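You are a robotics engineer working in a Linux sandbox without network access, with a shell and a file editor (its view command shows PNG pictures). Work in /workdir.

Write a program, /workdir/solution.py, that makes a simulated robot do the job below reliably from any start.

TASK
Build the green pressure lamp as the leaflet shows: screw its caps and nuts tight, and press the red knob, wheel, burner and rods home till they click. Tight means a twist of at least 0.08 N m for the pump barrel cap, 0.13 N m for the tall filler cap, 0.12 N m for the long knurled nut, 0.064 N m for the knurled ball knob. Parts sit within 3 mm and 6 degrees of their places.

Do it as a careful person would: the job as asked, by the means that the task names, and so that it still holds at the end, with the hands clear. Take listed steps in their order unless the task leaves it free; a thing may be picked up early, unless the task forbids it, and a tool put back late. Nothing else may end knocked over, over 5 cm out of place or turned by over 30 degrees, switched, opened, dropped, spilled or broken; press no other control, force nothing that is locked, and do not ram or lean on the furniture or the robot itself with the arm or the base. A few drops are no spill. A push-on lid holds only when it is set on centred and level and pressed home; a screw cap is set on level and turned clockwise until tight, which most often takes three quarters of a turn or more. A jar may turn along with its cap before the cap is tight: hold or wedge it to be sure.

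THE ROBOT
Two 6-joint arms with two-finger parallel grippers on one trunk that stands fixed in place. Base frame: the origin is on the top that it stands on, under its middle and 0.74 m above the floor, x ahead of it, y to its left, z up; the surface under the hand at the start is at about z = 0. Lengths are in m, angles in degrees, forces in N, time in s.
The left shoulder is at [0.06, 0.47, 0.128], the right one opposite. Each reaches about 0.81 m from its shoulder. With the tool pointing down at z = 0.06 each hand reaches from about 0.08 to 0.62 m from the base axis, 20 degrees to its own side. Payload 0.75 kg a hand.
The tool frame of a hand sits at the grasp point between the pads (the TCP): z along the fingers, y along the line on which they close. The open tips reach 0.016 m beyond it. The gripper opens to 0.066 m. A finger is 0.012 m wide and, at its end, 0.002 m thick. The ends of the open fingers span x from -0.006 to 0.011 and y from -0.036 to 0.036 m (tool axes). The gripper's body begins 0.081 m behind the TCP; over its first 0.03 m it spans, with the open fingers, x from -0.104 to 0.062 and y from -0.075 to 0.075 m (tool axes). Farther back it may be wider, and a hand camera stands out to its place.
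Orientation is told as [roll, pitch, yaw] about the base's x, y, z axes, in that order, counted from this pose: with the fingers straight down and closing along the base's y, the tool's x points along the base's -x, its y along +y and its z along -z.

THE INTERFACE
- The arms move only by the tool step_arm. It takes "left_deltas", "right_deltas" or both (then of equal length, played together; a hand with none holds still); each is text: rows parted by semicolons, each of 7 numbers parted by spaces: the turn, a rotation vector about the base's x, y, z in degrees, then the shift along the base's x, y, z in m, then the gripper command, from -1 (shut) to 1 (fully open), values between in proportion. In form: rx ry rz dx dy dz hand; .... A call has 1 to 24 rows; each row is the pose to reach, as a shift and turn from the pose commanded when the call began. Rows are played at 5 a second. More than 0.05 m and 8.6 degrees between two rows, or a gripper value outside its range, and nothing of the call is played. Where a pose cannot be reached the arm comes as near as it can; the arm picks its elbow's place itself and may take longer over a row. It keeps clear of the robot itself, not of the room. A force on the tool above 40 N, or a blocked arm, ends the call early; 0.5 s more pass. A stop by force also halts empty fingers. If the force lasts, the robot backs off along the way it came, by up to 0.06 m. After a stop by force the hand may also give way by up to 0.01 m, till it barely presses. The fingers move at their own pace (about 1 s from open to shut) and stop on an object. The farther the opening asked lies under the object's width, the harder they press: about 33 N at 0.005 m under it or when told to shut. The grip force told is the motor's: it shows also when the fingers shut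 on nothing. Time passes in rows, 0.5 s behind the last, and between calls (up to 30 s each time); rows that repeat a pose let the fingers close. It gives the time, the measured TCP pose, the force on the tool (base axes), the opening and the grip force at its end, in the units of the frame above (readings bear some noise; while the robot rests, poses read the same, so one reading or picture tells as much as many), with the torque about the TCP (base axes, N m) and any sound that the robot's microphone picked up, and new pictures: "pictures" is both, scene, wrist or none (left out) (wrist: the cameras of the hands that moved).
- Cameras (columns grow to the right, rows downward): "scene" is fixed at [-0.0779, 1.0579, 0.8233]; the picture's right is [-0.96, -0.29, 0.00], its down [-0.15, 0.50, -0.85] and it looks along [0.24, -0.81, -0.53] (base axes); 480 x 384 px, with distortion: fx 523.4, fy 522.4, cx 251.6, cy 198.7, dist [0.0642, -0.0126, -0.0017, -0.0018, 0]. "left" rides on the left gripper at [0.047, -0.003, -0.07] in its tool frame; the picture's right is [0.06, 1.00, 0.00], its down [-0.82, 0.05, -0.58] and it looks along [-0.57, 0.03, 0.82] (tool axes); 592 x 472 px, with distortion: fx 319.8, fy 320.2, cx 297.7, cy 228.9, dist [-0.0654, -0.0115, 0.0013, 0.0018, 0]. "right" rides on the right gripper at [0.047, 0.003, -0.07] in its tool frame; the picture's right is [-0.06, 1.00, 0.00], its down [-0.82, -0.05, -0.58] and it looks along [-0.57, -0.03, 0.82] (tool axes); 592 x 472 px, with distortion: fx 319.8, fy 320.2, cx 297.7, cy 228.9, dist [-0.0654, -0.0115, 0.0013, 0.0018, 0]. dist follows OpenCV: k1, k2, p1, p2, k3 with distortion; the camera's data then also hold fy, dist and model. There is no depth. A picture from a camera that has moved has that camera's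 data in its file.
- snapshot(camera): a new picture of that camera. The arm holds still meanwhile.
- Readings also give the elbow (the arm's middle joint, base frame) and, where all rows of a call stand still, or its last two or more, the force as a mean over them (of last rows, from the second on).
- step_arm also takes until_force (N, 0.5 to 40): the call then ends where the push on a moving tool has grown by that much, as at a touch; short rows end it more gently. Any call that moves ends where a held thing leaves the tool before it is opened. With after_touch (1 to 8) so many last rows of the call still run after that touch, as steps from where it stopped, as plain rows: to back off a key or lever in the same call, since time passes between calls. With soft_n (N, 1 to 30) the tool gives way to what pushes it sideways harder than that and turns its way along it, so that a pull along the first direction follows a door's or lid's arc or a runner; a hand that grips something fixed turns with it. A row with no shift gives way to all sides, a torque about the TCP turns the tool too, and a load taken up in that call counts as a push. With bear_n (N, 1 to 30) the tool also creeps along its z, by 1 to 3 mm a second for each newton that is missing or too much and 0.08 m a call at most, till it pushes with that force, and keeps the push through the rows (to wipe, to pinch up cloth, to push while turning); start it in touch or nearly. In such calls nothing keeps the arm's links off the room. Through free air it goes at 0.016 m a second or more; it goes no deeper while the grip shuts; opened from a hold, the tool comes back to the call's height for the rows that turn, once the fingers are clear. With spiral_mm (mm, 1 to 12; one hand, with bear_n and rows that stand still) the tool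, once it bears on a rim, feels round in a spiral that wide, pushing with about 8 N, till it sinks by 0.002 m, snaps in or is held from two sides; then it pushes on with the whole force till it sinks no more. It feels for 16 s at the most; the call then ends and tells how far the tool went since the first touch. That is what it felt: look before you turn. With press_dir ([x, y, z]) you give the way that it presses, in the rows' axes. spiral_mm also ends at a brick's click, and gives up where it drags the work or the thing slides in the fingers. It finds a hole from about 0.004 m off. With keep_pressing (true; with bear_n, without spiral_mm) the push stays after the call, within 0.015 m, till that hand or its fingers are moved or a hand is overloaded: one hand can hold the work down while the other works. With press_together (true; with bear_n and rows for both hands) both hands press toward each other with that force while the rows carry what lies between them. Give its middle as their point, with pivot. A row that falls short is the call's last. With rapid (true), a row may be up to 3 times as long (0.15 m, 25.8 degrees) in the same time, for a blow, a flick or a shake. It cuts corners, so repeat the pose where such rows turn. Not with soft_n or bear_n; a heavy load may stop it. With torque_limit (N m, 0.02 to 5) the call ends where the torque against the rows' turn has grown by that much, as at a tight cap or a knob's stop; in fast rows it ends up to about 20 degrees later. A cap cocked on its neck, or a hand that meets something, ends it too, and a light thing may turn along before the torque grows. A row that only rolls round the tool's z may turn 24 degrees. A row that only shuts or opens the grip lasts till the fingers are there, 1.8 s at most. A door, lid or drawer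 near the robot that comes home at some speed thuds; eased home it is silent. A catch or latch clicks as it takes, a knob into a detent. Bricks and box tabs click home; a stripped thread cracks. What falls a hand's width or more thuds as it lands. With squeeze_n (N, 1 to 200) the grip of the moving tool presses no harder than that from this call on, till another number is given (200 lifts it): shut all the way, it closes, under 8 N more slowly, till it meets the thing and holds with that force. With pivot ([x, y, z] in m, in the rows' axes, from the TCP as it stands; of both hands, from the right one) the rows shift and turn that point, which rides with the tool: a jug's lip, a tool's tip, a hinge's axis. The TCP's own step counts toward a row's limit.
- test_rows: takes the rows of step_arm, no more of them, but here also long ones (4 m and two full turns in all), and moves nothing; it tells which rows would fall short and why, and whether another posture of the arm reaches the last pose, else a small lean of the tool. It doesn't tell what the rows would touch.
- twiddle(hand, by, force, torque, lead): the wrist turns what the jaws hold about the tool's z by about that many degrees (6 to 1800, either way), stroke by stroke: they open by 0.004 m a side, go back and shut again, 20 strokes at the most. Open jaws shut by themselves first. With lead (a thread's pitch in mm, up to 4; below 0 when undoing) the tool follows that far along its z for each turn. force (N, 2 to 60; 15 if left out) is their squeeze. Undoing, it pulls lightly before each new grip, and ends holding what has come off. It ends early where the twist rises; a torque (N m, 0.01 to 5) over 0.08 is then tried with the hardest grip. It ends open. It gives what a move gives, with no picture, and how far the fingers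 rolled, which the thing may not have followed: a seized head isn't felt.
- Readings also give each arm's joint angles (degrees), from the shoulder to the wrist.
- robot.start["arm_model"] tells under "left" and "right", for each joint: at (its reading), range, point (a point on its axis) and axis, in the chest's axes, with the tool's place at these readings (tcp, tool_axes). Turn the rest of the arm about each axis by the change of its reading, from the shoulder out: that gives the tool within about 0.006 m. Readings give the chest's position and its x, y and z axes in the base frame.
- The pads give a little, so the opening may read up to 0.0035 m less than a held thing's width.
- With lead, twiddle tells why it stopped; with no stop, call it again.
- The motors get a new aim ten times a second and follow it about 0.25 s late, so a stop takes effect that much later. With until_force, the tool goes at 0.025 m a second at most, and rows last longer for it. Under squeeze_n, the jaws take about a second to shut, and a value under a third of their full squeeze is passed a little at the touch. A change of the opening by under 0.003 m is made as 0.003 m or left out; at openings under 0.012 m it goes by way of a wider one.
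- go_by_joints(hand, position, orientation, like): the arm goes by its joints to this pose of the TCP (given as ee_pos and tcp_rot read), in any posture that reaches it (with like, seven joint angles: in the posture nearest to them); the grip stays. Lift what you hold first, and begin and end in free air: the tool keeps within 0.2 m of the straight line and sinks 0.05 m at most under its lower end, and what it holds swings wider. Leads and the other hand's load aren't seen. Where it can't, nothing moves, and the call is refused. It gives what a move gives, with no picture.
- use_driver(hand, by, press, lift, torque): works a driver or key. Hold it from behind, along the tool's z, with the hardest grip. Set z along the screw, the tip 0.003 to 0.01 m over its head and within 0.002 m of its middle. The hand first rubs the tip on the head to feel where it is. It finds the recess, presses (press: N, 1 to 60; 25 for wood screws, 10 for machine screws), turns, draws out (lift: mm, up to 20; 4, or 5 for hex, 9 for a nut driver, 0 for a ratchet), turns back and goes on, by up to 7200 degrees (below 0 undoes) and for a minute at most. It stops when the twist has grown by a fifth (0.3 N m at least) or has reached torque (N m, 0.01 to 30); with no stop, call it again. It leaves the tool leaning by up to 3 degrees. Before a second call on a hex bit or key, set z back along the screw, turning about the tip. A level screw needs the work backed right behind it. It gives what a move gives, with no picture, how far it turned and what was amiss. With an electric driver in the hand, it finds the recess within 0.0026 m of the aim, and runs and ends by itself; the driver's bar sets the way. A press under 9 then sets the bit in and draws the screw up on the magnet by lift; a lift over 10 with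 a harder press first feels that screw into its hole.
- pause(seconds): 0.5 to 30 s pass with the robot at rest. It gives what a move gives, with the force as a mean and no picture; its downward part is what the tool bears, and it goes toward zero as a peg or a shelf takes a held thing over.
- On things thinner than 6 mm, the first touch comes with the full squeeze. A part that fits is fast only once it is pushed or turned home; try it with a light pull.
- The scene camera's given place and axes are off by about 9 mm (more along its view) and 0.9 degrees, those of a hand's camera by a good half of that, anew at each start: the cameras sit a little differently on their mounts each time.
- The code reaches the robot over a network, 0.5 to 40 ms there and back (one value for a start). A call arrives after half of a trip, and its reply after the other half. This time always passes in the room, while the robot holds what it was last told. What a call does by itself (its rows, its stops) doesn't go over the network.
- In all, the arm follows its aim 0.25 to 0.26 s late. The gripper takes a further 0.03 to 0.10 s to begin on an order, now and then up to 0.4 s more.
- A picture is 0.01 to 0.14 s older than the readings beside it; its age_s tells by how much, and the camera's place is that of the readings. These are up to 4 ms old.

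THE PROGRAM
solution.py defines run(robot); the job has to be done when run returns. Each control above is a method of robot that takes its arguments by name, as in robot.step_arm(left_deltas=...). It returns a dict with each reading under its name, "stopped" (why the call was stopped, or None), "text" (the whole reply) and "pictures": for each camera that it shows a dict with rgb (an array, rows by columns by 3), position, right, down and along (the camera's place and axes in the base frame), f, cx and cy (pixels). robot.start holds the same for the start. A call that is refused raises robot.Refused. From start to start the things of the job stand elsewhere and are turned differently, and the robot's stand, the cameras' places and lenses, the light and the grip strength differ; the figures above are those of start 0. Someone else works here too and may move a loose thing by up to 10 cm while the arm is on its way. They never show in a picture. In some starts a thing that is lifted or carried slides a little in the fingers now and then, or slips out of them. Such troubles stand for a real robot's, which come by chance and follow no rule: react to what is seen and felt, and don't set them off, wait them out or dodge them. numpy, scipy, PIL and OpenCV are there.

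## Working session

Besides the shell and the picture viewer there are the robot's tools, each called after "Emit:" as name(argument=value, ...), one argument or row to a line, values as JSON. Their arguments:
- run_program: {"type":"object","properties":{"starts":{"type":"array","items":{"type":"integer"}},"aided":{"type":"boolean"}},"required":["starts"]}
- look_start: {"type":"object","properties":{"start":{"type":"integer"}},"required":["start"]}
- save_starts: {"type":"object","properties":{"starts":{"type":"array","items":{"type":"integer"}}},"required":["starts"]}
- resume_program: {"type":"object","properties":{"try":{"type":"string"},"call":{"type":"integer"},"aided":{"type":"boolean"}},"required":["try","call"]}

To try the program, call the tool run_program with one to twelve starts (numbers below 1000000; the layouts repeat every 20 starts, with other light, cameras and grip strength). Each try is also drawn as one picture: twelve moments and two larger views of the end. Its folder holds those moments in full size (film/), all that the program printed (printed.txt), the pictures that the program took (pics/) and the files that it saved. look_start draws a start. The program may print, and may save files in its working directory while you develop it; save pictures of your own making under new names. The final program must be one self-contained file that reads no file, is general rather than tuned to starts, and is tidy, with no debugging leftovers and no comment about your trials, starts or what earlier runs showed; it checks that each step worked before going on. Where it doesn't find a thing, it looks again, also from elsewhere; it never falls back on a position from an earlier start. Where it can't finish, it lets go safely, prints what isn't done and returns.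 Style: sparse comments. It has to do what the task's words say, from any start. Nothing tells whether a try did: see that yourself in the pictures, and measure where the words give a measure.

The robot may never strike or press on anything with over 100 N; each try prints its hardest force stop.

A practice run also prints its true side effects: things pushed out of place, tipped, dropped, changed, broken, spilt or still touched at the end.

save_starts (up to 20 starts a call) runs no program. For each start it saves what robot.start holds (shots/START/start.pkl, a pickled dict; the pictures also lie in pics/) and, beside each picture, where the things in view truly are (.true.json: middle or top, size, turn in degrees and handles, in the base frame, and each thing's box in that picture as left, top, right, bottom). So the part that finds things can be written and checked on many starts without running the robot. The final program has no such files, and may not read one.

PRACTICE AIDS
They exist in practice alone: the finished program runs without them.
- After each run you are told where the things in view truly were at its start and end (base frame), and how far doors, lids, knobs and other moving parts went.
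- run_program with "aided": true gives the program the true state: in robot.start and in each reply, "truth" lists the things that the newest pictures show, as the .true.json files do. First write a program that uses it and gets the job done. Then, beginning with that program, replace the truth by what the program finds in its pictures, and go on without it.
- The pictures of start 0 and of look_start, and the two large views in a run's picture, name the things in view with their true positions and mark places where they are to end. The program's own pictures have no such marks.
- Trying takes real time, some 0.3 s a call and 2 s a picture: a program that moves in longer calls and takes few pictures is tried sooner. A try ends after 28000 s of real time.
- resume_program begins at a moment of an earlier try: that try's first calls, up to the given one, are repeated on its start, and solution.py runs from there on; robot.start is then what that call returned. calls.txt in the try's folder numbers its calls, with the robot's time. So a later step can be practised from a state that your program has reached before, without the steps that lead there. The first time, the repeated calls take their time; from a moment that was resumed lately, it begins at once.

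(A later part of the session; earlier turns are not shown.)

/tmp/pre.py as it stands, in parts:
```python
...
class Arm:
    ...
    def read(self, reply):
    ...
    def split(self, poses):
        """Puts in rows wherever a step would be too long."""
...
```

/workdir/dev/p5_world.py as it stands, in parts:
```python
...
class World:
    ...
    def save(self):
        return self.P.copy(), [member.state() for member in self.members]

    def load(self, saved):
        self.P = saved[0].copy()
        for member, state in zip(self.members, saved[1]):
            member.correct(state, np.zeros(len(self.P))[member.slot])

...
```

Emit:
run_program(
  starts=[181,184,187,189,190,192,193,196,198,199,200,206],
)

```text
start 181: the program ran to its end; ended at 2658 s after 2719 calls; force stops 0; side effects: none; picture: runs/025_start181/film.png
truly, at the start (base frame, m): leather-cupped plunger middle [0.35, -0.345, 0.045], turned -90.0 degrees; fuel strainer middle [0.35, -0.405, 0.025], turned -90.0 degrees; perforated collar middle [0.305, 0.125, 0.035], turned -90.0 degrees; burner plate middle [0.47, 0.145, 0.029], turned -90.0 degrees; brass heat baffle middle [0.305, 0.232, 0.027], turned -90.0 degrees; straight generator middle [0.35, -0.285, 0.057], turned -90.0 degrees; clean glass globe middle [0.473, -0.206, 0.062], turned -166.0 degrees; frame top ring middle [0.47, 0.3, 0.027], turned -90.0 degrees; green enamel hood middle [0.471, -0.414, 0.039], turned 93.0 degrees; pump barrel cap middle [0.275, -0.313, 0.019], turned -90.0 degrees; red pump knob middle [0.421, -0.319, 0.02], turned 91.0 degrees; tall filler cap middle [0.275, -0.262, 0.023], turned -90.0 degrees; black valve handwheel middle [0.275, -0.415, 0.019], turned -90.0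 degrees; long knurled nut middle [0.179, -0.156, 0.01], turned 109.0 degrees; twin-mantle burner middle [0.342, -0.2, 0.094], turned -90.0 degrees; frame rod middle [0.265, 0.31, 0.059], turned -90.0 degrees
truly, at the end (base frame, m): perforated collar middle [0.355, -0.03, 0.099], turned -29.0 degrees; burner plate middle [0.356, -0.03, 0.128], turned -104.0 degrees; brass heat baffle middle [0.356, -0.031, 0.13], turned -106.0 degrees; straight generator middle [0.33, -0.023, 0.169], turned -119.0 degrees; clean glass globe middle [0.356, -0.031, 0.175], turned 136.0 degrees; frame top ring middle [0.356, -0.031, 0.215], turned 165.0 degrees; green enamel hood middle [0.357, -0.031, 0.244], turned -136.0 degrees; pump barrel cap middle [0.341, -0.086, 0.087], turned 164.0 degrees; red pump knob middle [0.341, -0.086, 0.106], turned 30.0 degrees; black valve handwheel middle [0.3, -0.016, 0.095], turned 163.0 degrees; long knurled nut middle [0.33, -0.023, 0.142], turned -177.0 degrees; twin-mantle burner middle [0.344, -0.025, 0.204], turned -113.0 degrees; frame rod middle [0.326, 0.021, 0.172], turned -30.0 degrees; frame rod middle [0.407, 0.0, 0.172], turned -15.0 degrees; frame rod middle [0.305, -0.061, 0.172], turned 2.0 degrees; frame rod middle [0.386, -0.081, 0.172], turned 9.0 degrees
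plate: the left arm was stopped
The lamp is built.

start 184: the program ran to its end; ended at 2364 s after 2343 calls; force stops 0; side effects: none; picture: runs/025_start184/film.png
truly, at the start (base frame, m): leather-cupped plunger middle [0.35, -0.395, 0.045], turned -90.0 degrees; fuel strainer middle [0.382, -0.301, 0.023], turned 48.0 degrees; perforated collar middle [0.25, 0.07, 0.035], turned -153.0 degrees; burner plate middle [0.47, 0.095, 0.029], turned -90.0 degrees; brass heat baffle middle [0.305, 0.182, 0.027], turned -90.0 degrees; straight generator middle [0.35, -0.335, 0.057], turned -90.0 degrees; clean glass globe middle [0.48, -0.25, 0.062], turned -90.0 degrees; frame top ring middle [0.47, 0.25, 0.027], turned -90.0 degrees; green enamel hood middle [0.5, -0.405, 0.039], turned -94.0 degrees; pump barrel cap middle [0.275, -0.363, 0.019], turned -90.0 degrees; red pump knob middle [0.275, -0.414, 0.02], turned -90.0 degrees; tall filler cap middle [0.311, -0.308, 0.023], turned -176.0 degrees; black valve handwheel middle [0.275, -0.465, 0.019], turned -90.0 degrees; long knurled nut middle [0.241, -0.114, 0.022], turned 142.0 degrees; twin-mantle burner middle [0.359, -0.215, 0.034], turned 115.0 degrees; frame rod middle [0.265, 0.26, 0.059], turned -90.0 degrees
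truly, at the end (base frame, m): perforated collar middle [0.36, -0.077, 0.099], turned 174.0 degrees; burner plate middle [0.36, -0.077, 0.128], turned -95.0 degrees; brass heat baffle middle [0.359, -0.077, 0.13], turned -95.0 degrees; clean glass globe middle [0.361, -0.078, 0.175], turned -154.0 degrees; frame top ring middle [0.36, -0.078, 0.215], turned 175.0 degrees; green enamel hood middle [0.36, -0.078, 0.244], turned -110.0 degrees; pump barrel cap middle [0.354, -0.135, 0.087], turned 131.0 degrees; red pump knob middle [0.355, -0.135, 0.106], turned -168.0 degrees; tall filler cap middle [0.364, -0.019, 0.092], turned -43.0 degrees; black valve handwheel middle [0.301, -0.072, 0.095], turned -53.0 degrees; long knurled nut middle [0.332, -0.075, 0.142], turned -77.0 degrees; twin-mantle burner middle [0.346, -0.075, 0.204], turned -98.0 degrees; frame rod middle [0.321, -0.032, 0.172], turned -34.0 degrees; frame rod middle [0.405, -0.039, 0.172], turned -34.0 degrees; frame rod middle [0.314, -0.116, 0.172], turned 41.0 degrees; frame rod middle [0.398, -0.123, 0.172], turned -35.0 degrees
The lamp is built.

start 187: the program ran to its end; ended at 2261 s after 2274 calls; force stops 0; side effects: none; picture: runs/025_start187/film.png
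truly, at the start (base frame, m): leather-cupped plunger middle [0.3, -0.395, 0.045], turned -90.0 degrees; fuel strainer middle [0.268, -0.303, 0.023], turned 150.0 degrees; perforated collar middle [0.184, 0.071, 0.035], turned 162.0 degrees; burner plate middle [0.42, 0.095, 0.029], turned -90.0 degrees; brass heat baffle middle [0.255, 0.182, 0.027], turned -90.0 degrees; straight generator middle [0.3, -0.335, 0.057], turned -90.0 degrees; clean glass globe middle [0.456, -0.154, 0.062], turned 176.0 degrees; frame top ring middle [0.42, 0.25, 0.027], turned -90.0 degrees; green enamel hood middle [0.42, -0.405, 0.039], turned -90.0 degrees; pump barrel cap middle [0.257, -0.368, 0.019], turned -110.0 degrees; red pump knob middle [0.225, -0.414, 0.02], turned -90.0 degrees; tall filler cap middle [0.225, -0.312, 0.023], turned -90.0 degrees; black valve handwheel middle [0.225, -0.465, 0.019], turned -90.0 degrees; long knurled nut middle [0.123, -0.217, 0.011], turned 88.0 degrees; twin-mantle burner middle [0.3, -0.226, 0.033], turned 109.0 degrees; frame rod middle [0.215, 0.26, 0.059], turned -90.0 degrees
truly, at the end (base frame, m): perforated collar middle [0.312, -0.075, 0.099], turned 127.0 degrees; burner plate middle [0.312, -0.076, 0.128], turned -95.0 degrees; brass heat baffle middle [0.312, -0.076, 0.13], turned -95.0 degrees; clean glass globe middle [0.313, -0.076, 0.175], turned -144.0 degrees; frame top ring middle [0.312, -0.076, 0.215], turned 175.0 degrees; green enamel hood middle [0.311, -0.076, 0.244], turned -110.0 degrees; pump barrel cap middle [0.306, -0.133, 0.087], turned -130.0 degrees; red pump knob middle [0.306, -0.134, 0.106], turned -155.0 degrees; tall filler cap middle [0.318, -0.018, 0.092], turned 146.0 degrees; black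 valve handwheel middle [0.255, -0.07, 0.095], turned -82.0 degrees; long knurled nut middle [0.285, -0.073, 0.142], turned -127.0 degrees; twin-mantle burner middle [0.299, -0.074, 0.204], turned -98.0 degrees; frame rod middle [0.274, -0.03, 0.172], turned -51.0 degrees; frame rod middle [0.357, -0.038, 0.172], turned -20.0 degrees; frame rod middle [0.266, -0.114, 0.172], turned 23.0 degrees; frame rod middle [0.35, -0.122, 0.172], turned -24.0 degrees
The lamp is built.

start 189: the program ran to its end; ended at 2438 s after 2406 calls; force stops 0; side effects: none; picture: runs/025_start189/film.png
truly, at the start (base frame, m): leather-cupped plunger middle [0.3, -0.345, 0.045], turned -90.0 degrees; fuel strainer middle [0.236, -0.368, 0.023], turned 166.0 degrees; perforated collar middle [0.255, 0.125, 0.035], turned -90.0 degrees; burner plate middle [0.42, 0.145, 0.029], turned -90.0 degrees; brass heat baffle middle [0.255, 0.232, 0.027], turned -90.0 degrees; straight generator middle [0.3, -0.285, 0.057], turned -90.0 degrees; clean glass globe middle [0.4, -0.204, 0.062], turned 178.0 degrees; frame top ring middle [0.42, 0.3, 0.027], turned -90.0 degrees; green enamel hood middle [0.463, -0.368, 0.039], turned 67.0 degrees; pump barrel cap middle [0.225, -0.313, 0.019], turned -90.0 degrees; red pump knob middle [0.266, -0.31, 0.02], turned 107.0 degrees; tall filler cap middle [0.343, -0.3, 0.023], turned -153.0 degrees; black valve handwheel middle [0.225, -0.415, 0.019], turned -90.0 degrees; long knurled nut middle [0.132, -0.097, 0.011], turned 46.0 degrees; twin-mantle burner middle [0.283, -0.215, 0.032], turned -115.0 degrees; frame rod middle [0.215, 0.31, 0.059], turned -90.0 degrees
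truly, at the end (base frame, m): perforated collar middle [0.308, -0.029, 0.099], turned -17.0 degrees; burner plate middle [0.31, -0.028, 0.128], turned -93.0 degrees; brass heat baffle middle [0.309, -0.028, 0.13], turned -94.0 degrees; clean glass globe middle [0.31, -0.029, 0.175], turned 104.0 degrees; frame top ring middle [0.309, -0.028, 0.215], turned 88.0 degrees; green enamel hood middle [0.31, -0.029, 0.244], turned 34.0 degrees; pump barrel cap middle [0.306, -0.086, 0.087], turned -140.0 degrees; red pump knob middle [0.307, -0.086, 0.106], turned 64.0 degrees; tall filler cap middle [0.312, 0.03, 0.092], turned 149.0 degrees; black valve handwheel middle [0.251, -0.025, 0.095], turned -62.0 degrees; long knurled nut middle [0.282, -0.027, 0.142], turned -71.0 degrees; twin-mantle burner middle [0.296, -0.027, 0.204], turned -94.0 degrees; frame rod middle [0.27, 0.016, 0.172], turned -18.0 degrees; frame rod middle [0.354, 0.012, 0.172], turned -17.0 degrees; frame rod middle [0.266, -0.069, 0.172], turned -3.0 degrees; frame rod middle [0.35, -0.073, 0.172], turned 68.0 degrees
hood: the right arm was stopped on its way
The lamp is built.

start 190: the program ran to its end; ended at 2460 s after 2462 calls; force stops 0; side effects: none; picture: runs/025_start190/film.png
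truly, at the start (base frame, m): leather-cupped plunger middle [0.3, -0.345, 0.045], turned -90.0 degrees; fuel strainer middle [0.268, -0.391, 0.023], turned 115.0 degrees; perforated collar middle [0.265, 0.135, 0.035], turned -179.0 degrees; burner plate middle [0.42, 0.145, 0.029], turned -90.0 degrees; brass heat baffle middle [0.255, 0.232, 0.027], turned -90.0 degrees; straight generator middle [0.3, -0.285, 0.057], turned -90.0 degrees; clean glass globe middle [0.456, -0.151, 0.062], turned -84.0 degrees; frame top ring middle [0.42, 0.3, 0.027], turned -90.0 degrees; green enamel hood middle [0.404, -0.409, 0.039], turned 96.0 degrees; pump barrel cap middle [0.225, -0.313, 0.019], turned -90.0 degrees; red pump knob middle [0.225, -0.364, 0.02], turned -90.0 degrees; tall filler cap middle [0.405, -0.286, 0.023], turned -43.0 degrees; black valve handwheel middle [0.225, -0.415, 0.019], turned -90.0 degrees; long knurled nut middle [0.147, -0.199, 0.011], turned -26.0 degrees; twin-mantle burner middle [0.264, -0.196, 0.032], turned -158.0 degrees; frame rod middle [0.215, 0.31, 0.059], turned -90.0 degrees
truly, at the end (base frame, m): perforated collar middle [0.305, -0.031, 0.099], turned -106.0 degrees; burner plate middle [0.305, -0.031, 0.128], turned -106.0 degrees; brass heat baffle middle [0.304, -0.031, 0.13], turned -108.0 degrees; clean glass globe middle [0.305, -0.031, 0.175], turned -78.0 degrees; frame top ring middle [0.304, -0.032, 0.215], turned 164.0 degrees; green enamel hood middle [0.305, -0.031, 0.244], turned 91.0 degrees; pump barrel cap middle [0.287, -0.086, 0.087], turned 88.0 degrees; red pump knob middle [0.288, -0.086, 0.106], turned -120.0 degrees; tall filler cap middle [0.322, 0.025, 0.092], turned 21.0 degrees; black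 valve handwheel middle [0.249, -0.013, 0.095], turned -57.0 degrees; long knurled nut middle [0.279, -0.022, 0.142], turned -77.0 degrees; twin-mantle burner middle [0.292, -0.026, 0.204], turned -110.0 degrees; frame rod middle [0.276, 0.021, 0.172], turned -46.0 degrees; frame rod middle [0.357, -0.002, 0.172], turned -31.0 degrees; frame rod middle [0.253, -0.059, 0.172], turned -16.0 degrees; frame rod middle [0.333, -0.083, 0.172], turned -85.0 degrees
ball: the ball is not where it was
The lamp is built.

start 192: the program ran to its end; ended at 2434 s after 2396 calls; force stops 0; side effects: none; picture: runs/025_start192/film.png
truly, at the start (base frame, m): leather-cupped plunger middle [0.3, -0.345, 0.045], turned -90.0 degrees; fuel strainer middle [0.284, -0.38, 0.023], turned -129.0 degrees; perforated collar middle [0.298, 0.119, 0.035], turned 86.0 degrees; burner plate middle [0.42, 0.145, 0.029], turned -90.0 degrees; brass heat baffle middle [0.255, 0.232, 0.027], turned -90.0 degrees; straight generator middle [0.3, -0.285, 0.057], turned -90.0 degrees; clean glass globe middle [0.433, -0.218, 0.062], turned -78.0 degrees; frame top ring middle [0.42, 0.3, 0.027], turned -90.0 degrees; green enamel hood middle [0.413, -0.389, 0.039], turned 127.0 degrees; pump barrel cap middle [0.225, -0.313, 0.019], turned -90.0 degrees; red pump knob middle [0.265, -0.295, 0.02], turned -99.0 degrees; tall filler cap middle [0.225, -0.262, 0.023], turned -90.0 degrees; black valve handwheel middle [0.211, -0.394, 0.019], turned -6.0 degrees; long knurled nut middle [0.181, -0.124, 0.022], turned 69.0 degrees; twin-mantle burner middle [0.288, -0.18, 0.032], turned 103.0 degrees; frame rod middle [0.215, 0.31, 0.059], turned -90.0 degrees
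truly, at the end (base frame, m): perforated collar middle [0.306, -0.032, 0.099], turned 155.0 degrees; burner plate middle [0.306, -0.031, 0.128], turned -94.0 degrees; brass heat baffle middle [0.305, -0.031, 0.13], turned -95.0 degrees; clean glass globe middle [0.306, -0.032, 0.175], turned -18.0 degrees; frame top ring middle [0.306, -0.031, 0.215], turned 86.0 degrees; green enamel hood middle [0.305, -0.032, 0.244], turned 100.0 degrees; pump barrel cap middle [0.301, -0.089, 0.087], turned -137.0 degrees; red pump knob middle [0.301, -0.089, 0.106], turned 29.0 degrees; tall filler cap middle [0.31, 0.027, 0.092], turned 136.0 degrees; black valve handwheel middle [0.247, -0.026, 0.095], turned 23.0 degrees; long knurled nut middle [0.278, -0.029, 0.142], turned -171.0 degrees; twin-mantle burner middle [0.292, -0.029, 0.204], turned -98.0 degrees; frame rod middle [0.266, 0.013, 0.172], turned -19.0 degrees; frame rod middle [0.35, 0.008, 0.172], turned -19.0 degrees; frame rod middle [0.261, -0.07, 0.172], turned -17.0 degrees; frame rod middle [0.345, -0.076, 0.172], turned 61.0 degrees
The lamp is built.

start 193: the program ran to its end; ended at 2854 s after 2849 calls; force stops 0; side effects: none; picture: runs/025_start193/film.png
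truly, at the start (base frame, m): leather-cupped plunger middle [0.35, -0.345, 0.045], turned -90.0 degrees; fuel strainer middle [0.35, -0.405, 0.025], turned -90.0 degrees; perforated collar middle [0.268, 0.134, 0.035], turned 80.0 degrees; burner plate middle [0.47, 0.145, 0.029], turned -90.0 degrees; brass heat baffle middle [0.305, 0.232, 0.027], turned -90.0 degrees; straight generator middle [0.35, -0.285, 0.057], turned -90.0 degrees; clean glass globe middle [0.48, -0.2, 0.062], turned -90.0 degrees; frame top ring middle [0.47, 0.3, 0.027], turned -90.0 degrees; green enamel hood middle [0.484, -0.366, 0.039], turned -9.0 degrees; pump barrel cap middle [0.275, -0.313, 0.019], turned -90.0 degrees; red pump knob middle [0.382, -0.274, 0.02], turned 33.0 degrees; tall filler cap middle [0.275, -0.262, 0.023], turned -90.0 degrees; black valve handwheel middle [0.293, -0.419, 0.019], turned -109.0 degrees; long knurled nut middle [0.203, -0.16, 0.01], turned -175.0 degrees; twin-mantle burner middle [0.319, -0.188, 0.032], turned 124.0 degrees; frame rod middle [0.265, 0.31, 0.059], turned -90.0 degrees
truly, at the end (base frame, m): perforated collar middle [0.359, -0.028, 0.099], turned 169.0 degrees; burner plate middle [0.36, -0.028, 0.128], turned -89.0 degrees; brass heat baffle middle [0.359, -0.028, 0.13], turned -89.0 degrees; straight generator middle [0.332, -0.028, 0.169], turned -144.0 degrees; clean glass globe middle [0.36, -0.028, 0.175], turned -129.0 degrees; frame top ring middle [0.361, -0.028, 0.215], turned -178.0 degrees; green enamel hood middle [0.359, -0.028, 0.244], turned -39.0 degrees; pump barrel cap middle [0.361, -0.086, 0.087], turned -150.0 degrees; red pump knob middle [0.36, -0.086, 0.106], turned -56.0 degrees; tall filler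 cap middle [0.357, 0.03, 0.092], turned -175.0 degrees; black valve handwheel middle [0.301, -0.029, 0.095], turned -152.0 degrees; long knurled nut middle [0.332, -0.028, 0.142], turned -49.0 degrees; twin-mantle burner middle [0.346, -0.027, 0.204], turned -91.0 degrees; frame rod middle [0.316, 0.013, 0.172], turned -28.0 degrees; frame rod middle [0.401, 0.015, 0.172], turned -13.0 degrees; frame rod middle [0.319, -0.071, 0.172], turned 29.0 degrees
The lamp is built.

start 196: the program ran to its end; ended at 2385 s after 2334 calls; force stops 0; side effects: none; picture: runs/025_start196/film.png
truly, at the start (base frame, m): leather-cupped plunger middle [0.3, -0.345, 0.045], turned -90.0 degrees; fuel strainer middle [0.274, -0.412, 0.023], turned -124.0 degrees; perforated collar middle [0.255, 0.125, 0.035], turned -90.0 degrees; burner plate middle [0.42, 0.145, 0.029], turned -90.0 degrees; brass heat baffle middle [0.255, 0.232, 0.027], turned -90.0 degrees; straight generator middle [0.3, -0.285, 0.057], turned -90.0 degrees; clean glass globe middle [0.447, -0.213, 0.062], turned 158.0 degrees; frame top ring middle [0.42, 0.3, 0.027], turned -90.0 degrees; green enamel hood middle [0.42, -0.355, 0.039], turned -90.0 degrees; pump barrel cap middle [0.225, -0.313, 0.019], turned -90.0 degrees; red pump knob middle [0.225, -0.364, 0.02], turned -90.0 degrees; tall filler cap middle [0.225, -0.262, 0.023], turned -90.0 degrees; black valve handwheel middle [0.218, -0.43, 0.019], turned -2.0 degrees; long knurled nut middle [0.143, -0.173, 0.011], turned 19.0 degrees; twin-mantle burner middle [0.292, -0.2, 0.094], turned -90.0 degrees; frame rod middle [0.215, 0.31, 0.059], turned -90.0 degrees
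truly, at the end (base frame, m): perforated collar middle [0.305, -0.03, 0.099], turned -10.0 degrees; burner plate middle [0.304, -0.03, 0.128], turned -96.0 degrees; brass heat baffle middle [0.304, -0.03, 0.13], turned -98.0 degrees; straight generator middle [0.277, -0.027, 0.169], turned -124.0 degrees; clean glass globe middle [0.304, -0.031, 0.175], turned -144.0 degrees; frame top ring middle [0.305, -0.031, 0.215], turned 174.0 degrees; green enamel hood middle [0.304, -0.031, 0.244], turned -127.0 degrees; pump barrel cap middle [0.297, -0.087, 0.087], turned 41.0 degrees; red pump knob middle [0.297, -0.087, 0.106], turned -131.0 degrees; black valve handwheel middle [0.246, -0.023, 0.095], turned -8.0 degrees; long knurled nut middle [0.277, -0.026, 0.142], turned -76.0 degrees; twin-mantle burner middle [0.29, -0.027, 0.204], turned -99.0 degrees; frame rod middle [0.266, 0.016, 0.172], turned -36.0 degrees; frame rod middle [0.35, 0.008, 0.172], turned -21.0 degrees; frame rod middle [0.258, -0.067, 0.172], turned -6.0 degrees; frame rod middle [0.341, -0.076, 0.172], turned -6.0 degrees
pump cap: the pump cap is not where it was
The lamp is built.

start 198: the program ran to its end; ended at 2280 s after 2240 calls; force stops 0; side effects: none; picture: runs/025_start198/film.png
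truly, at the start (base frame, m): leather-cupped plunger middle [0.3, -0.345, 0.045], turned -90.0 degrees; fuel strainer middle [0.345, -0.277, 0.023], turned 177.0 degrees; perforated collar middle [0.248, 0.115, 0.035], turned 0.0 degrees; burner plate middle [0.42, 0.145, 0.029], turned -90.0 degrees; brass heat baffle middle [0.255, 0.232, 0.027], turned -90.0 degrees; straight generator middle [0.3, -0.285, 0.057], turned -90.0 degrees; clean glass globe middle [0.43, -0.2, 0.062], turned -90.0 degrees; frame top ring middle [0.42, 0.3, 0.027], turned -90.0 degrees; green enamel hood middle [0.432, -0.389, 0.039], turned -86.0 degrees; pump barrel cap middle [0.225, -0.343, 0.019], turned -33.0 degrees; red pump knob middle [0.272, -0.42, 0.02], turned 98.0 degrees; tall filler cap middle [0.222, -0.279, 0.023], turned -15.0 degrees; black valve handwheel middle [0.225, -0.415, 0.019], turned -90.0 degrees; long knurled nut middle [0.134, -0.305, 0.011], turned -94.0 degrees; twin-mantle burner middle [0.28, -0.174, 0.032], turned 130.0 degrees; frame rod middle [0.215, 0.31, 0.059], turned -90.0 degrees
truly, at the end (base frame, m): perforated collar middle [0.307, -0.028, 0.099], turned 75.0 degrees; burner plate middle [0.307, -0.028, 0.128], turned -90.0 degrees; brass heat baffle middle [0.306, -0.028, 0.13], turned -90.0 degrees; straight generator middle [0.28, -0.028, 0.169], turned -121.0 degrees; clean glass globe middle [0.308, -0.028, 0.175], turned -143.0 degrees; frame top ring middle [0.308, -0.028, 0.215], turned 180.0 degrees; green enamel hood middle [0.308, -0.029, 0.244], turned 63.0 degrees; pump barrel cap middle [0.306, -0.086, 0.087], turned -114.0 degrees; red pump knob middle [0.306, -0.087, 0.106], turned 37.0 degrees; black valve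 handwheel middle [0.248, -0.028, 0.095], turned -98.0 degrees; long knurled nut middle [0.279, -0.028, 0.142], turned -102.0 degrees; twin-mantle burner middle [0.293, -0.028, 0.204], turned -91.0 degrees; frame rod middle [0.265, 0.014, 0.172], turned -17.0 degrees; frame rod middle [0.349, 0.014, 0.172], turned -14.0 degrees; frame rod middle [0.264, -0.07, 0.172], turned 0.0 degrees; frame rod middle [0.348, -0.071, 0.172], turned 62.0 degrees
The lamp is built.

start 199: the program ran to its end; ended at 2452 s after 2333 calls; force stops 0; side effects: none; picture: runs/025_start199/film.png
truly, at the start (base frame, m): leather-cupped plunger middle [0.3, -0.345, 0.045], turned -90.0 degrees; fuel strainer middle [0.326, -0.394, 0.023], turned -117.0 degrees; perforated collar middle [0.197, 0.115, 0.035], turned -85.0 degrees; burner plate middle [0.42, 0.145, 0.029], turned -90.0 degrees; brass heat baffle middle [0.255, 0.232, 0.027], turned -90.0 degrees; straight generator middle [0.3, -0.285, 0.057], turned -90.0 degrees; clean glass globe middle [0.439, -0.195, 0.062], turned -55.0 degrees; frame top ring middle [0.42, 0.3, 0.027], turned -90.0 degrees; green enamel hood middle [0.456, -0.366, 0.039], turned -69.0 degrees; pump barrel cap middle [0.337, -0.321, 0.019], turned 1.0 degrees; red pump knob middle [0.263, -0.325, 0.02], turned 64.0 degrees; tall filler cap middle [0.225, -0.262, 0.023], turned -90.0 degrees; black valve handwheel middle [0.225, -0.415, 0.019], turned -90.0 degrees; long knurled nut middle [0.143, -0.323, 0.01], turned -160.0 degrees; twin-mantle burner middle [0.313, -0.225, 0.033], turned -91.0 degrees; frame rod middle [0.281, 0.31, 0.059], turned -90.0 degrees
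truly, at the end (base frame, m): perforated collar middle [0.312, -0.027, 0.099], turned -6.0 degrees; burner plate middle [0.311, -0.026, 0.128], turned -97.0 degrees; brass heat baffle middle [0.311, -0.026, 0.13], turned -99.0 degrees; clean glass globe middle [0.312, -0.027, 0.175], turned -108.0 degrees; frame top ring middle [0.312, -0.026, 0.215], turned 83.0 degrees; green enamel hood middle [0.312, -0.027, 0.244], turned -93.0 degrees; pump barrel cap middle [0.303, -0.083, 0.087], turned -82.0 degrees; red pump knob middle [0.303, -0.083, 0.106], turned 83.0 degrees; tall filler cap middle [0.319, 0.031, 0.092], turned 63.0 degrees; black valve handwheel middle [0.254, -0.018, 0.095], turned -175.0 degrees; long knurled nut middle [0.284, -0.022, 0.142], turned 61.0 degrees; twin-mantle burner middle [0.298, -0.024, 0.204], turned -100.0 degrees; frame rod middle [0.275, 0.02, 0.172], turned -23.0 degrees; frame rod middle [0.358, 0.01, 0.172], turned -22.0 degrees; frame rod middle [0.264, -0.063, 0.172], turned -6.0 degrees; frame rod middle [0.348, -0.073, 0.172], turned 2.0 degrees
wheel: the wheel is not where it was
The lamp is built.

start 200: the program ran to its end; ended at 2412 s after 2361 calls; force stops 0; side effects: none; picture: runs/025_start200/film.png
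truly, at the start (base frame, m): leather-cupped plunger middle [0.3, -0.345, 0.045], turned -90.0 degrees; fuel strainer middle [0.265, -0.359, 0.023], turned 176.0 degrees; perforated collar middle [0.229, 0.117, 0.035], turned 16.0 degrees; burner plate middle [0.42, 0.145, 0.029], turned -90.0 degrees; brass heat baffle middle [0.255, 0.232, 0.027], turned -90.0 degrees; straight generator middle [0.3, -0.285, 0.057], turned -90.0 degrees; clean glass globe middle [0.43, -0.2, 0.062], turned -90.0 degrees; frame top ring middle [0.42, 0.3, 0.027], turned -90.0 degrees; green enamel hood middle [0.471, -0.37, 0.039], turned 122.0 degrees; pump barrel cap middle [0.263, -0.3, 0.019], turned 107.0 degrees; red pump knob middle [0.356, -0.407, 0.02], turned 177.0 degrees; tall filler cap middle [0.207, -0.263, 0.023], turned -112.0 degrees; black valve handwheel middle [0.225, -0.415, 0.019], turned -90.0 degrees; long knurled nut middle [0.154, -0.115, 0.011], turned -84.0 degrees; twin-mantle burner middle [0.324, -0.168, 0.032], turned -130.0 degrees; frame rod middle [0.215, 0.31, 0.059], turned -90.0 degrees
truly, at the end (base frame, m): perforated collar middle [0.313, -0.026, 0.099], turned 92.0 degrees; burner plate middle [0.313, -0.025, 0.128], turned -85.0 degrees; brass heat baffle middle [0.313, -0.025, 0.13], turned -85.0 degrees; straight generator middle [0.286, -0.027, 0.169], turned -113.0 degrees; clean glass globe middle [0.314, -0.025, 0.175], turned -128.0 degrees; frame top ring middle [0.314, -0.024, 0.215], turned 95.0 degrees; green enamel hood middle [0.314, -0.024, 0.244], turned 110.0 degrees; pump barrel cap middle [0.318, -0.082, 0.087], turned -158.0 degrees; red pump knob middle [0.319, -0.082, 0.106], turned 140.0 degrees; tall filler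 cap middle [0.308, 0.033, 0.092], turned 27.0 degrees; black valve handwheel middle [0.255, -0.03, 0.095], turned -71.0 degrees; long knurled nut middle [0.286, -0.027, 0.142], turned -155.0 degrees; twin-mantle burner middle [0.3, -0.025, 0.204], turned -86.0 degrees; frame rod middle [0.268, 0.014, 0.172], turned -55.0 degrees; frame rod middle [0.351, 0.021, 0.172], turned -25.0 degrees; frame rod middle [0.275, -0.07, 0.172], turned 19.0 degrees
nut: the nut is not where it was
The lamp is built.

start 206: the program ran to its end; ended at 2674 s after 2723 calls; force stops 0; side effects: none; picture: runs/025_start206/film.png
truly, at the start (base frame, m): leather-cupped plunger middle [0.35, -0.345, 0.045], turned -90.0 degrees; fuel strainer middle [0.316, -0.334, 0.023], turned -81.0 degrees; perforated collar middle [0.26, 0.127, 0.035], turned 23.0 degrees; burner plate middle [0.47, 0.145, 0.029], turned -90.0 degrees; brass heat baffle middle [0.305, 0.232, 0.027], turned -90.0 degrees; straight generator middle [0.35, -0.285, 0.057], turned -90.0 degrees; clean glass globe middle [0.504, -0.192, 0.062], turned 9.0 degrees; frame top ring middle [0.47, 0.3, 0.027], turned -90.0 degrees; green enamel hood middle [0.47, -0.355, 0.039], turned -90.0 degrees; pump barrel cap middle [0.275, -0.313, 0.019], turned -90.0 degrees; red pump knob middle [0.275, -0.364, 0.02], turned -90.0 degrees; tall filler cap middle [0.275, -0.262, 0.023], turned -90.0 degrees; black valve handwheel middle [0.286, -0.418, 0.019], turned -123.0 degrees; long knurled nut middle [0.176, -0.284, 0.011], turned -22.0 degrees; twin-mantle burner middle [0.31, -0.201, 0.032], turned -175.0 degrees; frame rod middle [0.265, 0.31, 0.059], turned -90.0 degrees
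truly, at the end (base frame, m): perforated collar middle [0.358, -0.032, 0.099], turned 106.0 degrees; burner plate middle [0.358, -0.032, 0.128], turned -98.0 degrees; brass heat baffle middle [0.357, -0.032, 0.13], turned -98.0 degrees; straight generator middle [0.331, -0.027, 0.169], turned -128.0 degrees; clean glass globe middle [0.358, -0.033, 0.175], turned 69.0 degrees; frame top ring middle [0.358, -0.033, 0.215], turned 172.0 degrees; green enamel hood middle [0.359, -0.032, 0.244], turned -112.0 degrees; pump barrel cap middle [0.349, -0.089, 0.087], turned 154.0 degrees; red pump knob middle [0.349, -0.089, 0.106], turned -130.0 degrees; tall filler cap middle [0.366, 0.026, 0.092], turned 41.0 degrees; black valve handwheel middle [0.3, -0.023, 0.095], turned 156.0 degrees; long knurled nut middle [0.331, -0.027, 0.142], turned -98.0 degrees; twin-mantle burner middle [0.345, -0.029, 0.204], turned -101.0 degrees; frame rod middle [0.322, 0.016, 0.172], turned -37.0 degrees; frame rod middle [0.405, 0.004, 0.172], turned -23.0 degrees; frame rod middle [0.31, -0.068, 0.172], turned -23.0 degrees
The lamp is built.
```

```bash
cd /workdir/runs; python - <<'E'
from PIL import Image, ImageDraw
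import glob
S=[181,184,187,189,190,192,193,196,198,199,200,206]
sheet=Image.new('RGB',(4*400,3*400))
for i,s in enumerate(S):
    im=Image.open(sorted(glob.glob(f'025_start{s}/film/11_*'))[0]); W,H=im.size
    c=im.crop((int(W*.27),int(H*.15),int(W*.27)+int(H*.68),int(H*.15)+int(H*.68))).resize((400,400),Image.LANCZOS)
    ImageDraw.Draw(c).text((4,4),str(s),fill='yellow')
    sheet.paste(c,((i%4)*400,(i//4)*400))
sheet.save('/tmp/ends.png')
E
grep -n "'burner'" -A12 /workdir/dev/p2_models.py | head -30 | cut -c1-170; grep -n "'generator'" -A2 /workdir/dev/p2_models.py | head -4 | cut -c1-200
python - <<'E'
import pickle,glob
for d in sorted(glob.glob('/workdir/runs/021_start*')):
    f=open(d+'/log.pkl','rb'); out=[]; n=0; last=None; plate=None
    while True:
        try: name,k,r=pickle.load(f)
        except EOFError: break
        if isinstance(r,dict) and r.get('truth'):
            t={x['name']:x for x in r['truth']}
            if 'twin-mantle burner' in t and 'burner plate' in t and .2<t['twin-mantle burner']['centre'][2]<.208 and t['burner plate']['centre'][2]>.12:
                v=round(t['twin-mantle burner']['yaw']-t['burner plate']['yaw'])
                if last is None or abs(v-last)>1: out.append('%d:%d'%(r['clock'],v)); last=v
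    steps=[l.split()[0].split('/')[1]+' '+l.split(None,2)[2].strip() for l in open(d+'/out.txt') if ' STEP ' in l and l.split()[2] in('burner','globe','hood','ball')]
    print(d[-3:],' '.join(out),'|',steps)
E
```

```text
57:    'burner': [Lathe(BRASS, [(0, 0), ($bu_r0, 0), ($bu_r0, $bu_z0), ($bu_R, $bu_z0), ($bu_R, $bu_z1), ($bu_r, $bu_z1),
58-                             ($bu_r, $bu_zb + 2)]),
59-               Lathe(STEEL, [($bu_sr, $bu_zt - 2), ($bu_sr, $bu_h), (0, $bu_h)]),
60-               box(BRASS, $bu_x, 0, $bu_zb, $bu_zt, $bu_l, $bu_w),
61-               Lathe(BRASS, [(0, -$bu_ce), ($bu_cr, -$bu_ce), ($bu_cr, $bu_ce), (0, $bu_ce)], (0, 0, $bu_cz), Y),
62-               Lathe(BRASS, [(0, $bu_sz), ($bu_sR, $bu_sz), ($bu_sR, $bu_zb + 1)], (-27, 0, 0)),
63-               *[Lathe(WHITE, [(0, $bu_m0), (5, $bu_m1), ($bu_m2, $bu_m3), ($bu_mr, 56), ($bu_m4, 69), ($bu_m5, 75),
64-                               ($bu_cr, $bu_m6, BRASS), ($bu_cr, $bu_cz)], (0, side * $bu_cy, 0)) for side in (-1, 1)]],
65-    'rod': [Lathe(STEEL, [(0, 0), ($ro_r, 0), ($ro_r, $ro_zc), ($ro_R, $ro_z0), ($ro_R, $ro_z1), ($ro_r2, $ro_z1),
66-                          ($ro_r2, $ro_z2), ($ro_t, $ro_h), (0, $ro_h)])],
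67-    'globe': [Lathe(GLASS, [($gl_r, 0), ($gl_R, 0), ($gl_R, $gl_h), ($gl_r, $gl_h), ($gl_r, 0)])],
68-    'ring': [Lathe(MATT, [($rg_Ri, 0), ($rg_R, 0), ($rg_R, $rg_t), ($rg_Ro, $rg_t), ($rg_Ro, $rg_h), ($rg_Ri, $rg_h),
69-                           ($rg_Ri, 0)], holes=[(*at, $rg_r) for at in BOSSES]),
--
77:         'nut', 'burner', 'rod 1', 'rod 2', 'rod 3', 'rod 4', 'globe', 'ring', 'hood', 'ball')
78-REVERSIBLE = ('collar', 'globe')
79:LARGE = ('collar', 'plate', 'baffle', 'burner', 'globe', 'ring', 'hood')
80-HOMES = {'plate': spot(110, 175, 22), 'ring': spot(110, 330, 22), 'baffle': spot(-55, 262, 22),
81-         'generator': spot(-10, -255, 16), 'plunger': spot(-10, -315, 12), 'strainer': spot(*STRAINER_RACK, 14),
82:         'burner': spot(*BURNER_RACK, 15), **{f'rod {k + 1}': spot(*at, 12) for k, at in enumerate(ROD_RACK)}}
83-ZONES = {'collar': ((-140, 110), (30, 220)), 'globe': ((60, -240), (180, -20)), 'hood': ((60, -400), (180, -280)),
84:         'burner': ((-70, -215), (40, -105)),
85-         **dict.fromkeys(('pump cap', 'knob', 'strainer', 'wheel', 'filler cap', 'nut', 'ball'),
86-                         ((-235, -410), (120, 20)))}
87-
88-
89-def finger(side):
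90-    """One finger in the tool's axes, as if shut: its blade, and the shoulder and carriage behind that."""
91-    blade = [($f_xf, $f_y0, $f_z), ($f_xb, $f_y0, $f_z), ($f_xf, $f_t, $f_z), ($f_xb, $f_t, $f_z),
92-             ($f_xf2, $f_yb, -40), ($f_xf2, $f_yo, -40), ($f_xb2, $f_yb, -40), ($f_xb2, $f_yo, -40)]
53:    'generator': [Lathe(BRASS, [(0, 0), ($ge_r, 0), ($ge_r, $ge_z0), ($ge_R, $ge_z0), ($ge_R, $ge_z1), ($ge_r, $ge_z1),
54-                                ($ge_r, $ge_z2), ($ge_t, $ge_h), (0, $ge_h)])],
55-    'nut': [Lathe(BRASS, [(0, 0, HOLE), ($nu_b, 0, BRASS), ($nu_R, 0), ($nu_R, 28.5), (9.3, $nu_h), ($nu_r, $nu_h, HOLE),
--
140 1233:1 1848:-1 | ['1168 burner', '1523 globe', '1675 hood', '1742 ball']
141 1175:-2 | ['1132 burner', '1526 globe', '1681 hood', '1756 ball']
144 1229:-3 | ['1114 burner', '1550 globe', '1778 hood', '1847 ball']
145 1226:-3 | ['1113 burner', '1563 globe', '1724 hood', '1788 ball']
146 1504:-2 | ['1395 burner', '1783 globe', '1938 hood', '2019 ball']
147 1204:-2 | ['1098 burner', '1525 globe', '1670 hood', '1740 ball']
148 1147:-1 | ['1105 burner', '1427 globe', '1590 hood', '1656 ball']
149 1236:-2 | ['1125 burner', '1504 globe', '1669 hood', '1739 ball']
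150 1183:-2 | ['1069 burner', '1462 globe', '1616 hood', '1683 ball']
152 1266:-4 1287:-6 | ['1148 burner', '1539 globe', '1708 hood', '1776 ball']
153 1233:-3 | ['1120 burner', '1515 globe', '1669 hood', '1744 ball']
157 1383:-2 | ['1334 burner', '1660 globe', '1845 hood', '1914 ball']
```

View /tmp/ends.png

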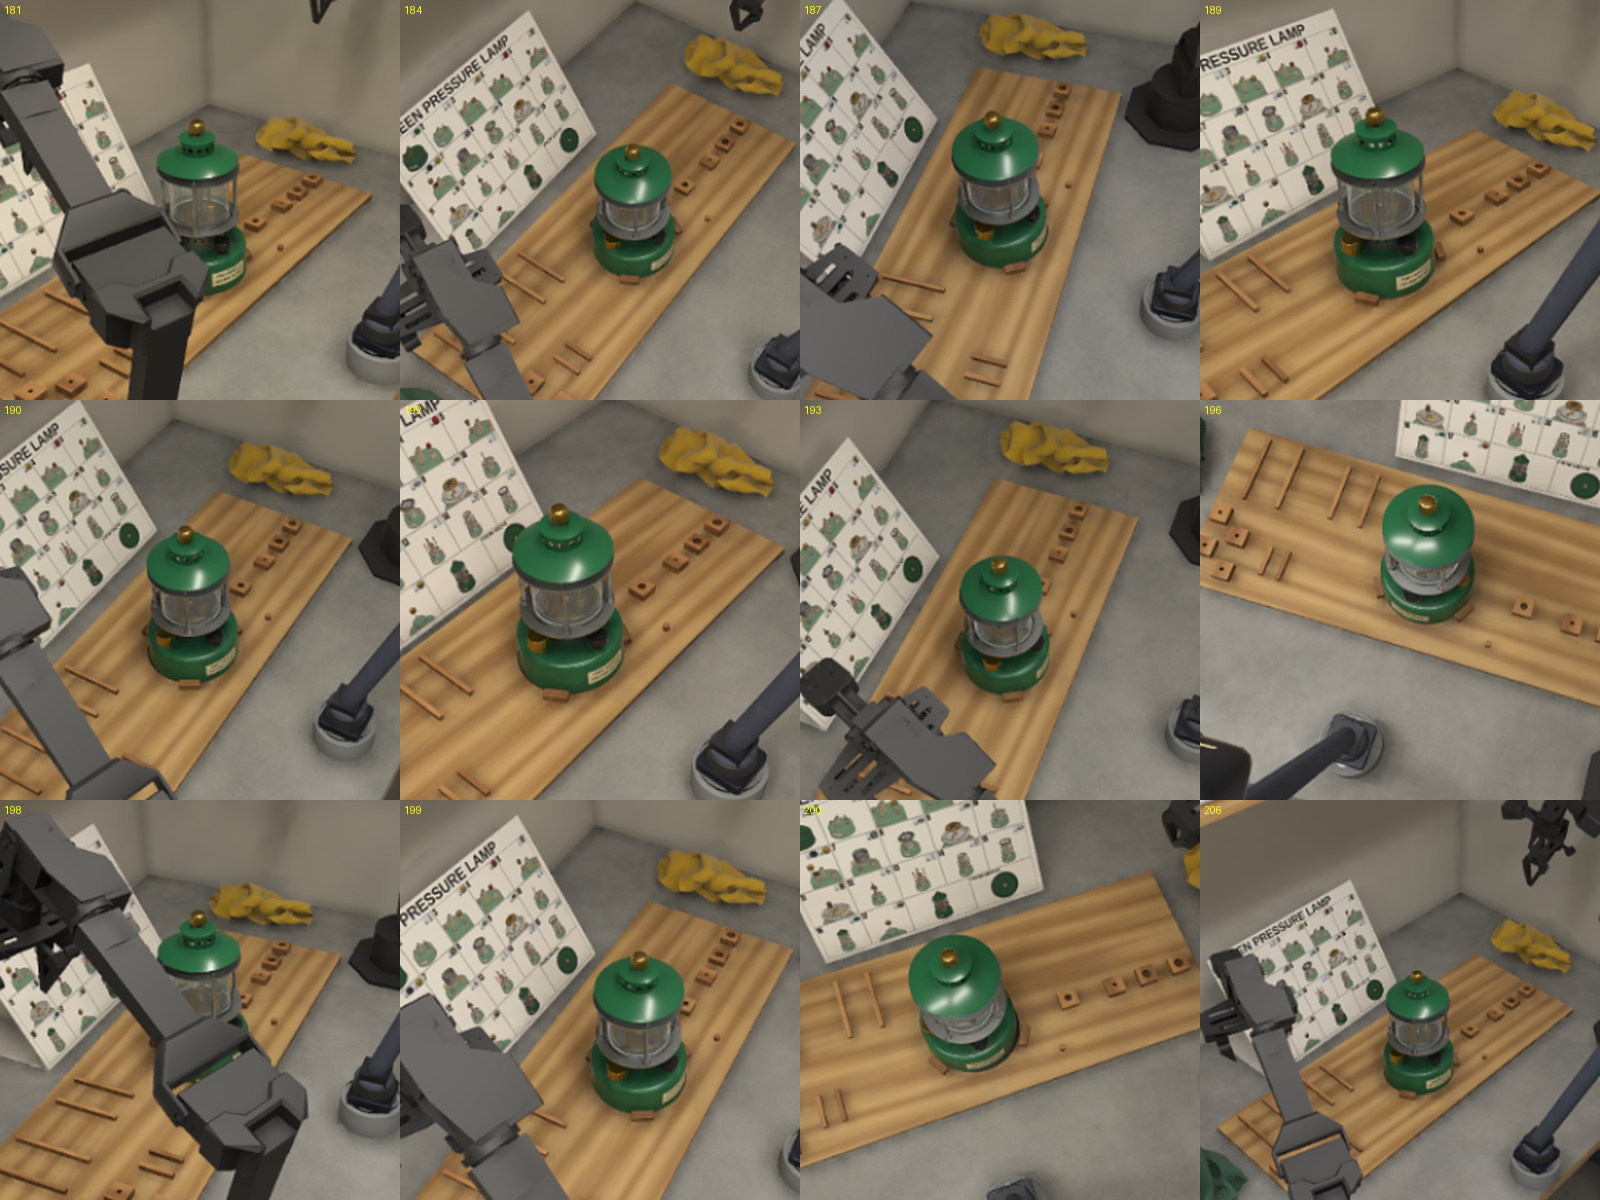

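```bash
cd /workdir/dev; python - <<'E'
import json;P=json.load(open('params.json'));print({k:round(v,1) for k,v in P.items() if k[:3] in('bu_','ge_')})
import pickle,glob,numpy as np
for d in sorted(glob.glob('/workdir/runs/021_start*')):
    f=open(d+'/log.pkl','rb'); rows=[]; tr={}; clock=0; held=None
    L=open(d+'/out.txt').read().split('\n')
    t0=[float(l.split()[0].split('/')[1]) for l in L if ' STEP burner' in l][0]; t1=[float(l.split()[0].split('/')[1]) for l in L if ' RESULT burner' in l][0]
    seen={}
    while True:
        try: name,k,r=pickle.load(f)
        except EOFError: break
        if name=='fit':
            if t0<clock<=t1 and 'burner' in r['fitted'] and len(r['fitted'])==1 and r['things']['burner'][2,3]>.11 and np.hypot(*r['things']['burner'][:2,3])<.02:
                T=r['things']; y=lambda n:np.degrees(np.arctan2(T[n][1,0],T[n][0,0]))
                b=tr.get('twin-mantle burner'); p=tr.get('burner plate')
                seen[round(clock)]='z%.0f e%.1f t%.1f'%((T['burner'][2,3]-T['tank'][2,3])*1e3,y('burner')-y('tank'),(b['yaw']-p['yaw']-(-(y('plate')-y('tank')))*0+180)%360-180)+' p%.1f'%(y('plate')-y('tank'))
        elif isinstance(r,dict):
            clock=r.get('clock',clock)
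            for x in r.get('truth') or []: tr[x['name']]=x
    print(d[-3:],' | '.join(seen.values()))
E
```

```text
{'bu_R': 7.9, 'bu_cr': 2.9, 'bu_cy': 26.1, 'bu_cz': 92.7, 'bu_h': 156.7, 'bu_l': 42.4, 'bu_m0': 44.6, 'bu_m1': 46.1, 'bu_mr': 10.6, 'bu_r': 5.8, 'bu_r0': 5.8, 'bu_sR': 8.2, 'bu_sr': 2.9, 'bu_sz': 78.5, 'bu_w': 15.1, 'bu_x': -14.0, 'bu_z0': 10.7, 'bu_z1': 13.8, 'bu_zb': 89.4, 'bu_zt': 96.3, 'ge_R': 5.2, 'ge_h': 81.9, 'ge_r': 2.9, 'ge_t': 1.2, 'ge_z0': 11.6, 'ge_z1': 12.9, 'ge_z2': 76.8, 'bu_ce': 25.8, 'bu_m2': 8.6, 'bu_m3': 50.0, 'bu_m4': 10.9, 'bu_m5': 8.9, 'bu_m6': 78.6}
140 z139 e-0.5 t0.0 p0.6 | z130 e0.4 t1.0 p0.6 | z129 e-0.0 t1.0 p0.6 | z115 e1.1 t0.0 p0.5 | z115 e1.0 t0.0 p0.5 | z114 e1.3 t0.0 p0.4
141 z137 e-0.1 t-2.0 p0.8 | z131 e0.3 t-2.0 p0.8 | z126 e0.1 t-2.0 p0.8 | z115 e-1.2 t-2.0 p0.8 | z115 e-0.9 t-2.0 p0.7
144 z138 e0.2 t-3.0 p1.0 | z133 e-0.0 t-3.0 p1.0 | z126 e-0.0 t-3.0 p1.0 | z115 e0.6 t-2.0 p0.9 | z114 e0.3 t-2.0 p1.0 | z115 e-0.1 t-3.0 p1.0
145 z131 e2.2 t0.0 p1.0 | z140 e0.0 t-3.0 p1.0 | z132 e0.0 t-3.0 p1.0 | z128 e-0.2 t-3.0 p1.0 | z114 e-0.5 t-3.0 p1.1 | z115 e-0.7 t-3.0 p1.1 | z114 e-1.5 t-3.0 p0.6
146 z139 e0.5 t-2.0 p0.5 | z131 e-0.2 t-2.0 p0.5 | z128 e0.3 t-2.0 p0.5 | z115 e1.0 t-1.0 p0.5 | z115 e0.7 t-1.0 p0.5
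147 z140 e0.0 t-2.0 p0.3 | z133 e-0.0 t-2.0 p0.3 | z128 e-0.0 t-2.0 p0.3 | z114 e0.3 t-2.0 p0.1 | z114 e0.1 t-2.0 p0.1
148 z141 e0.8 t0.0 p-0.3 | z132 e-0.2 t-1.0 p-0.3 | z128 e0.6 t0.0 p-0.3 | z115 e0.6 t-2.0 p-0.2 | z115 e0.5 t-2.0 p-0.1
149 z140 e-0.0 t-1.0 p-0.4 | z131 e-0.1 t-2.0 p-0.4 | z127 e-0.1 t-2.0 p-0.4 | z115 e-0.6 t-2.0 p-0.4 | z115 e-0.7 t-2.0 p-0.3
150 z140 e0.1 t-2.0 p0.5 | z133 e-0.1 t-2.0 p0.5 | z124 e0.2 t-2.0 p0.5 | z115 e0.1 t-2.0 p0.3 | z115 e-0.3 t-2.0 p0.4
152 z138 e0.5 t-3.0 p1.0 | z132 e0.0 t-3.0 p1.0 | z128 e0.2 t-3.0 p1.0 | z115 e-1.7 t-5.0 p1.2 | z115 e-1.8 t-5.0 p1.3 | z114 e-2.8 t-6.0 p1.3
153 z130 e2.1 t-1.0 p0.6 | z139 e-0.5 t-3.0 p0.6 | z132 e0.2 t-3.0 p0.6 | z128 e-0.4 t-3.0 p0.6 | z115 e-0.1 t-3.0 p0.7 | z115 e-0.5 t-3.0 p0.8 | z114 e-1.6 t-4.0 p0.5
157 z138 e0.1 t-2.0 p1.0 | z132 e-0.0 t-2.0 p1.0 | z126 e0.0 t-2.0 p1.0 | z126 e-0.2 t-3.0 p1.0 | z114 e0.3 t-2.0 p1.1 | z115 e0.6 t-2.0 p1.1 | z114 e0.6 t-2.0 p0.9
```

```bash
cd /workdir/runs/025_start181; ls film | tr '\n' ' '; python - <<'E'
from PIL import Image, ImageDraw
import glob,json,re,numpy as np
fs=sorted(glob.glob('pics/*_left.png')+glob.glob('pics/*_right.png'),key=lambda f:int(re.findall(r'\d+',f)[0]))
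print(len(fs))
# call times of snapshots, in order
snaps=[float(l.split()[1]) for l in open('calls.txt') if 'snapshot' in l]
fs=[f for f in fs if int(re.findall(r'\d+',f)[0])>0]
print(len(snaps),len(fs))
sel=[(t,f) for t,f in zip(snaps,fs) if 1150<t<1520]
sel=sel[::max(1,len(sel)//48)][:48]
sheet=Image.new('RGB',(8*236,6*188))
for i,(t,f) in enumerate(sel):
    im=Image.open(f).resize((236,188),Image.LANCZOS); ImageDraw.Draw(im).text((2,2),'%d %s'%(t,f[5:-4]),fill='yellow'); sheet.paste(im,((i%8)*236,(i//8)*188))
sheet.save('/tmp/n.png')
E
```

```text
00_0s.png 01_72s.png 02_154s.png 03_249s.png 04_380s.png 05_590s.png 06_900s.png 07_1106s.png 08_1361s.png 09_1675s.png 10_2282s.png 11_2658s.png 632
630 630
```

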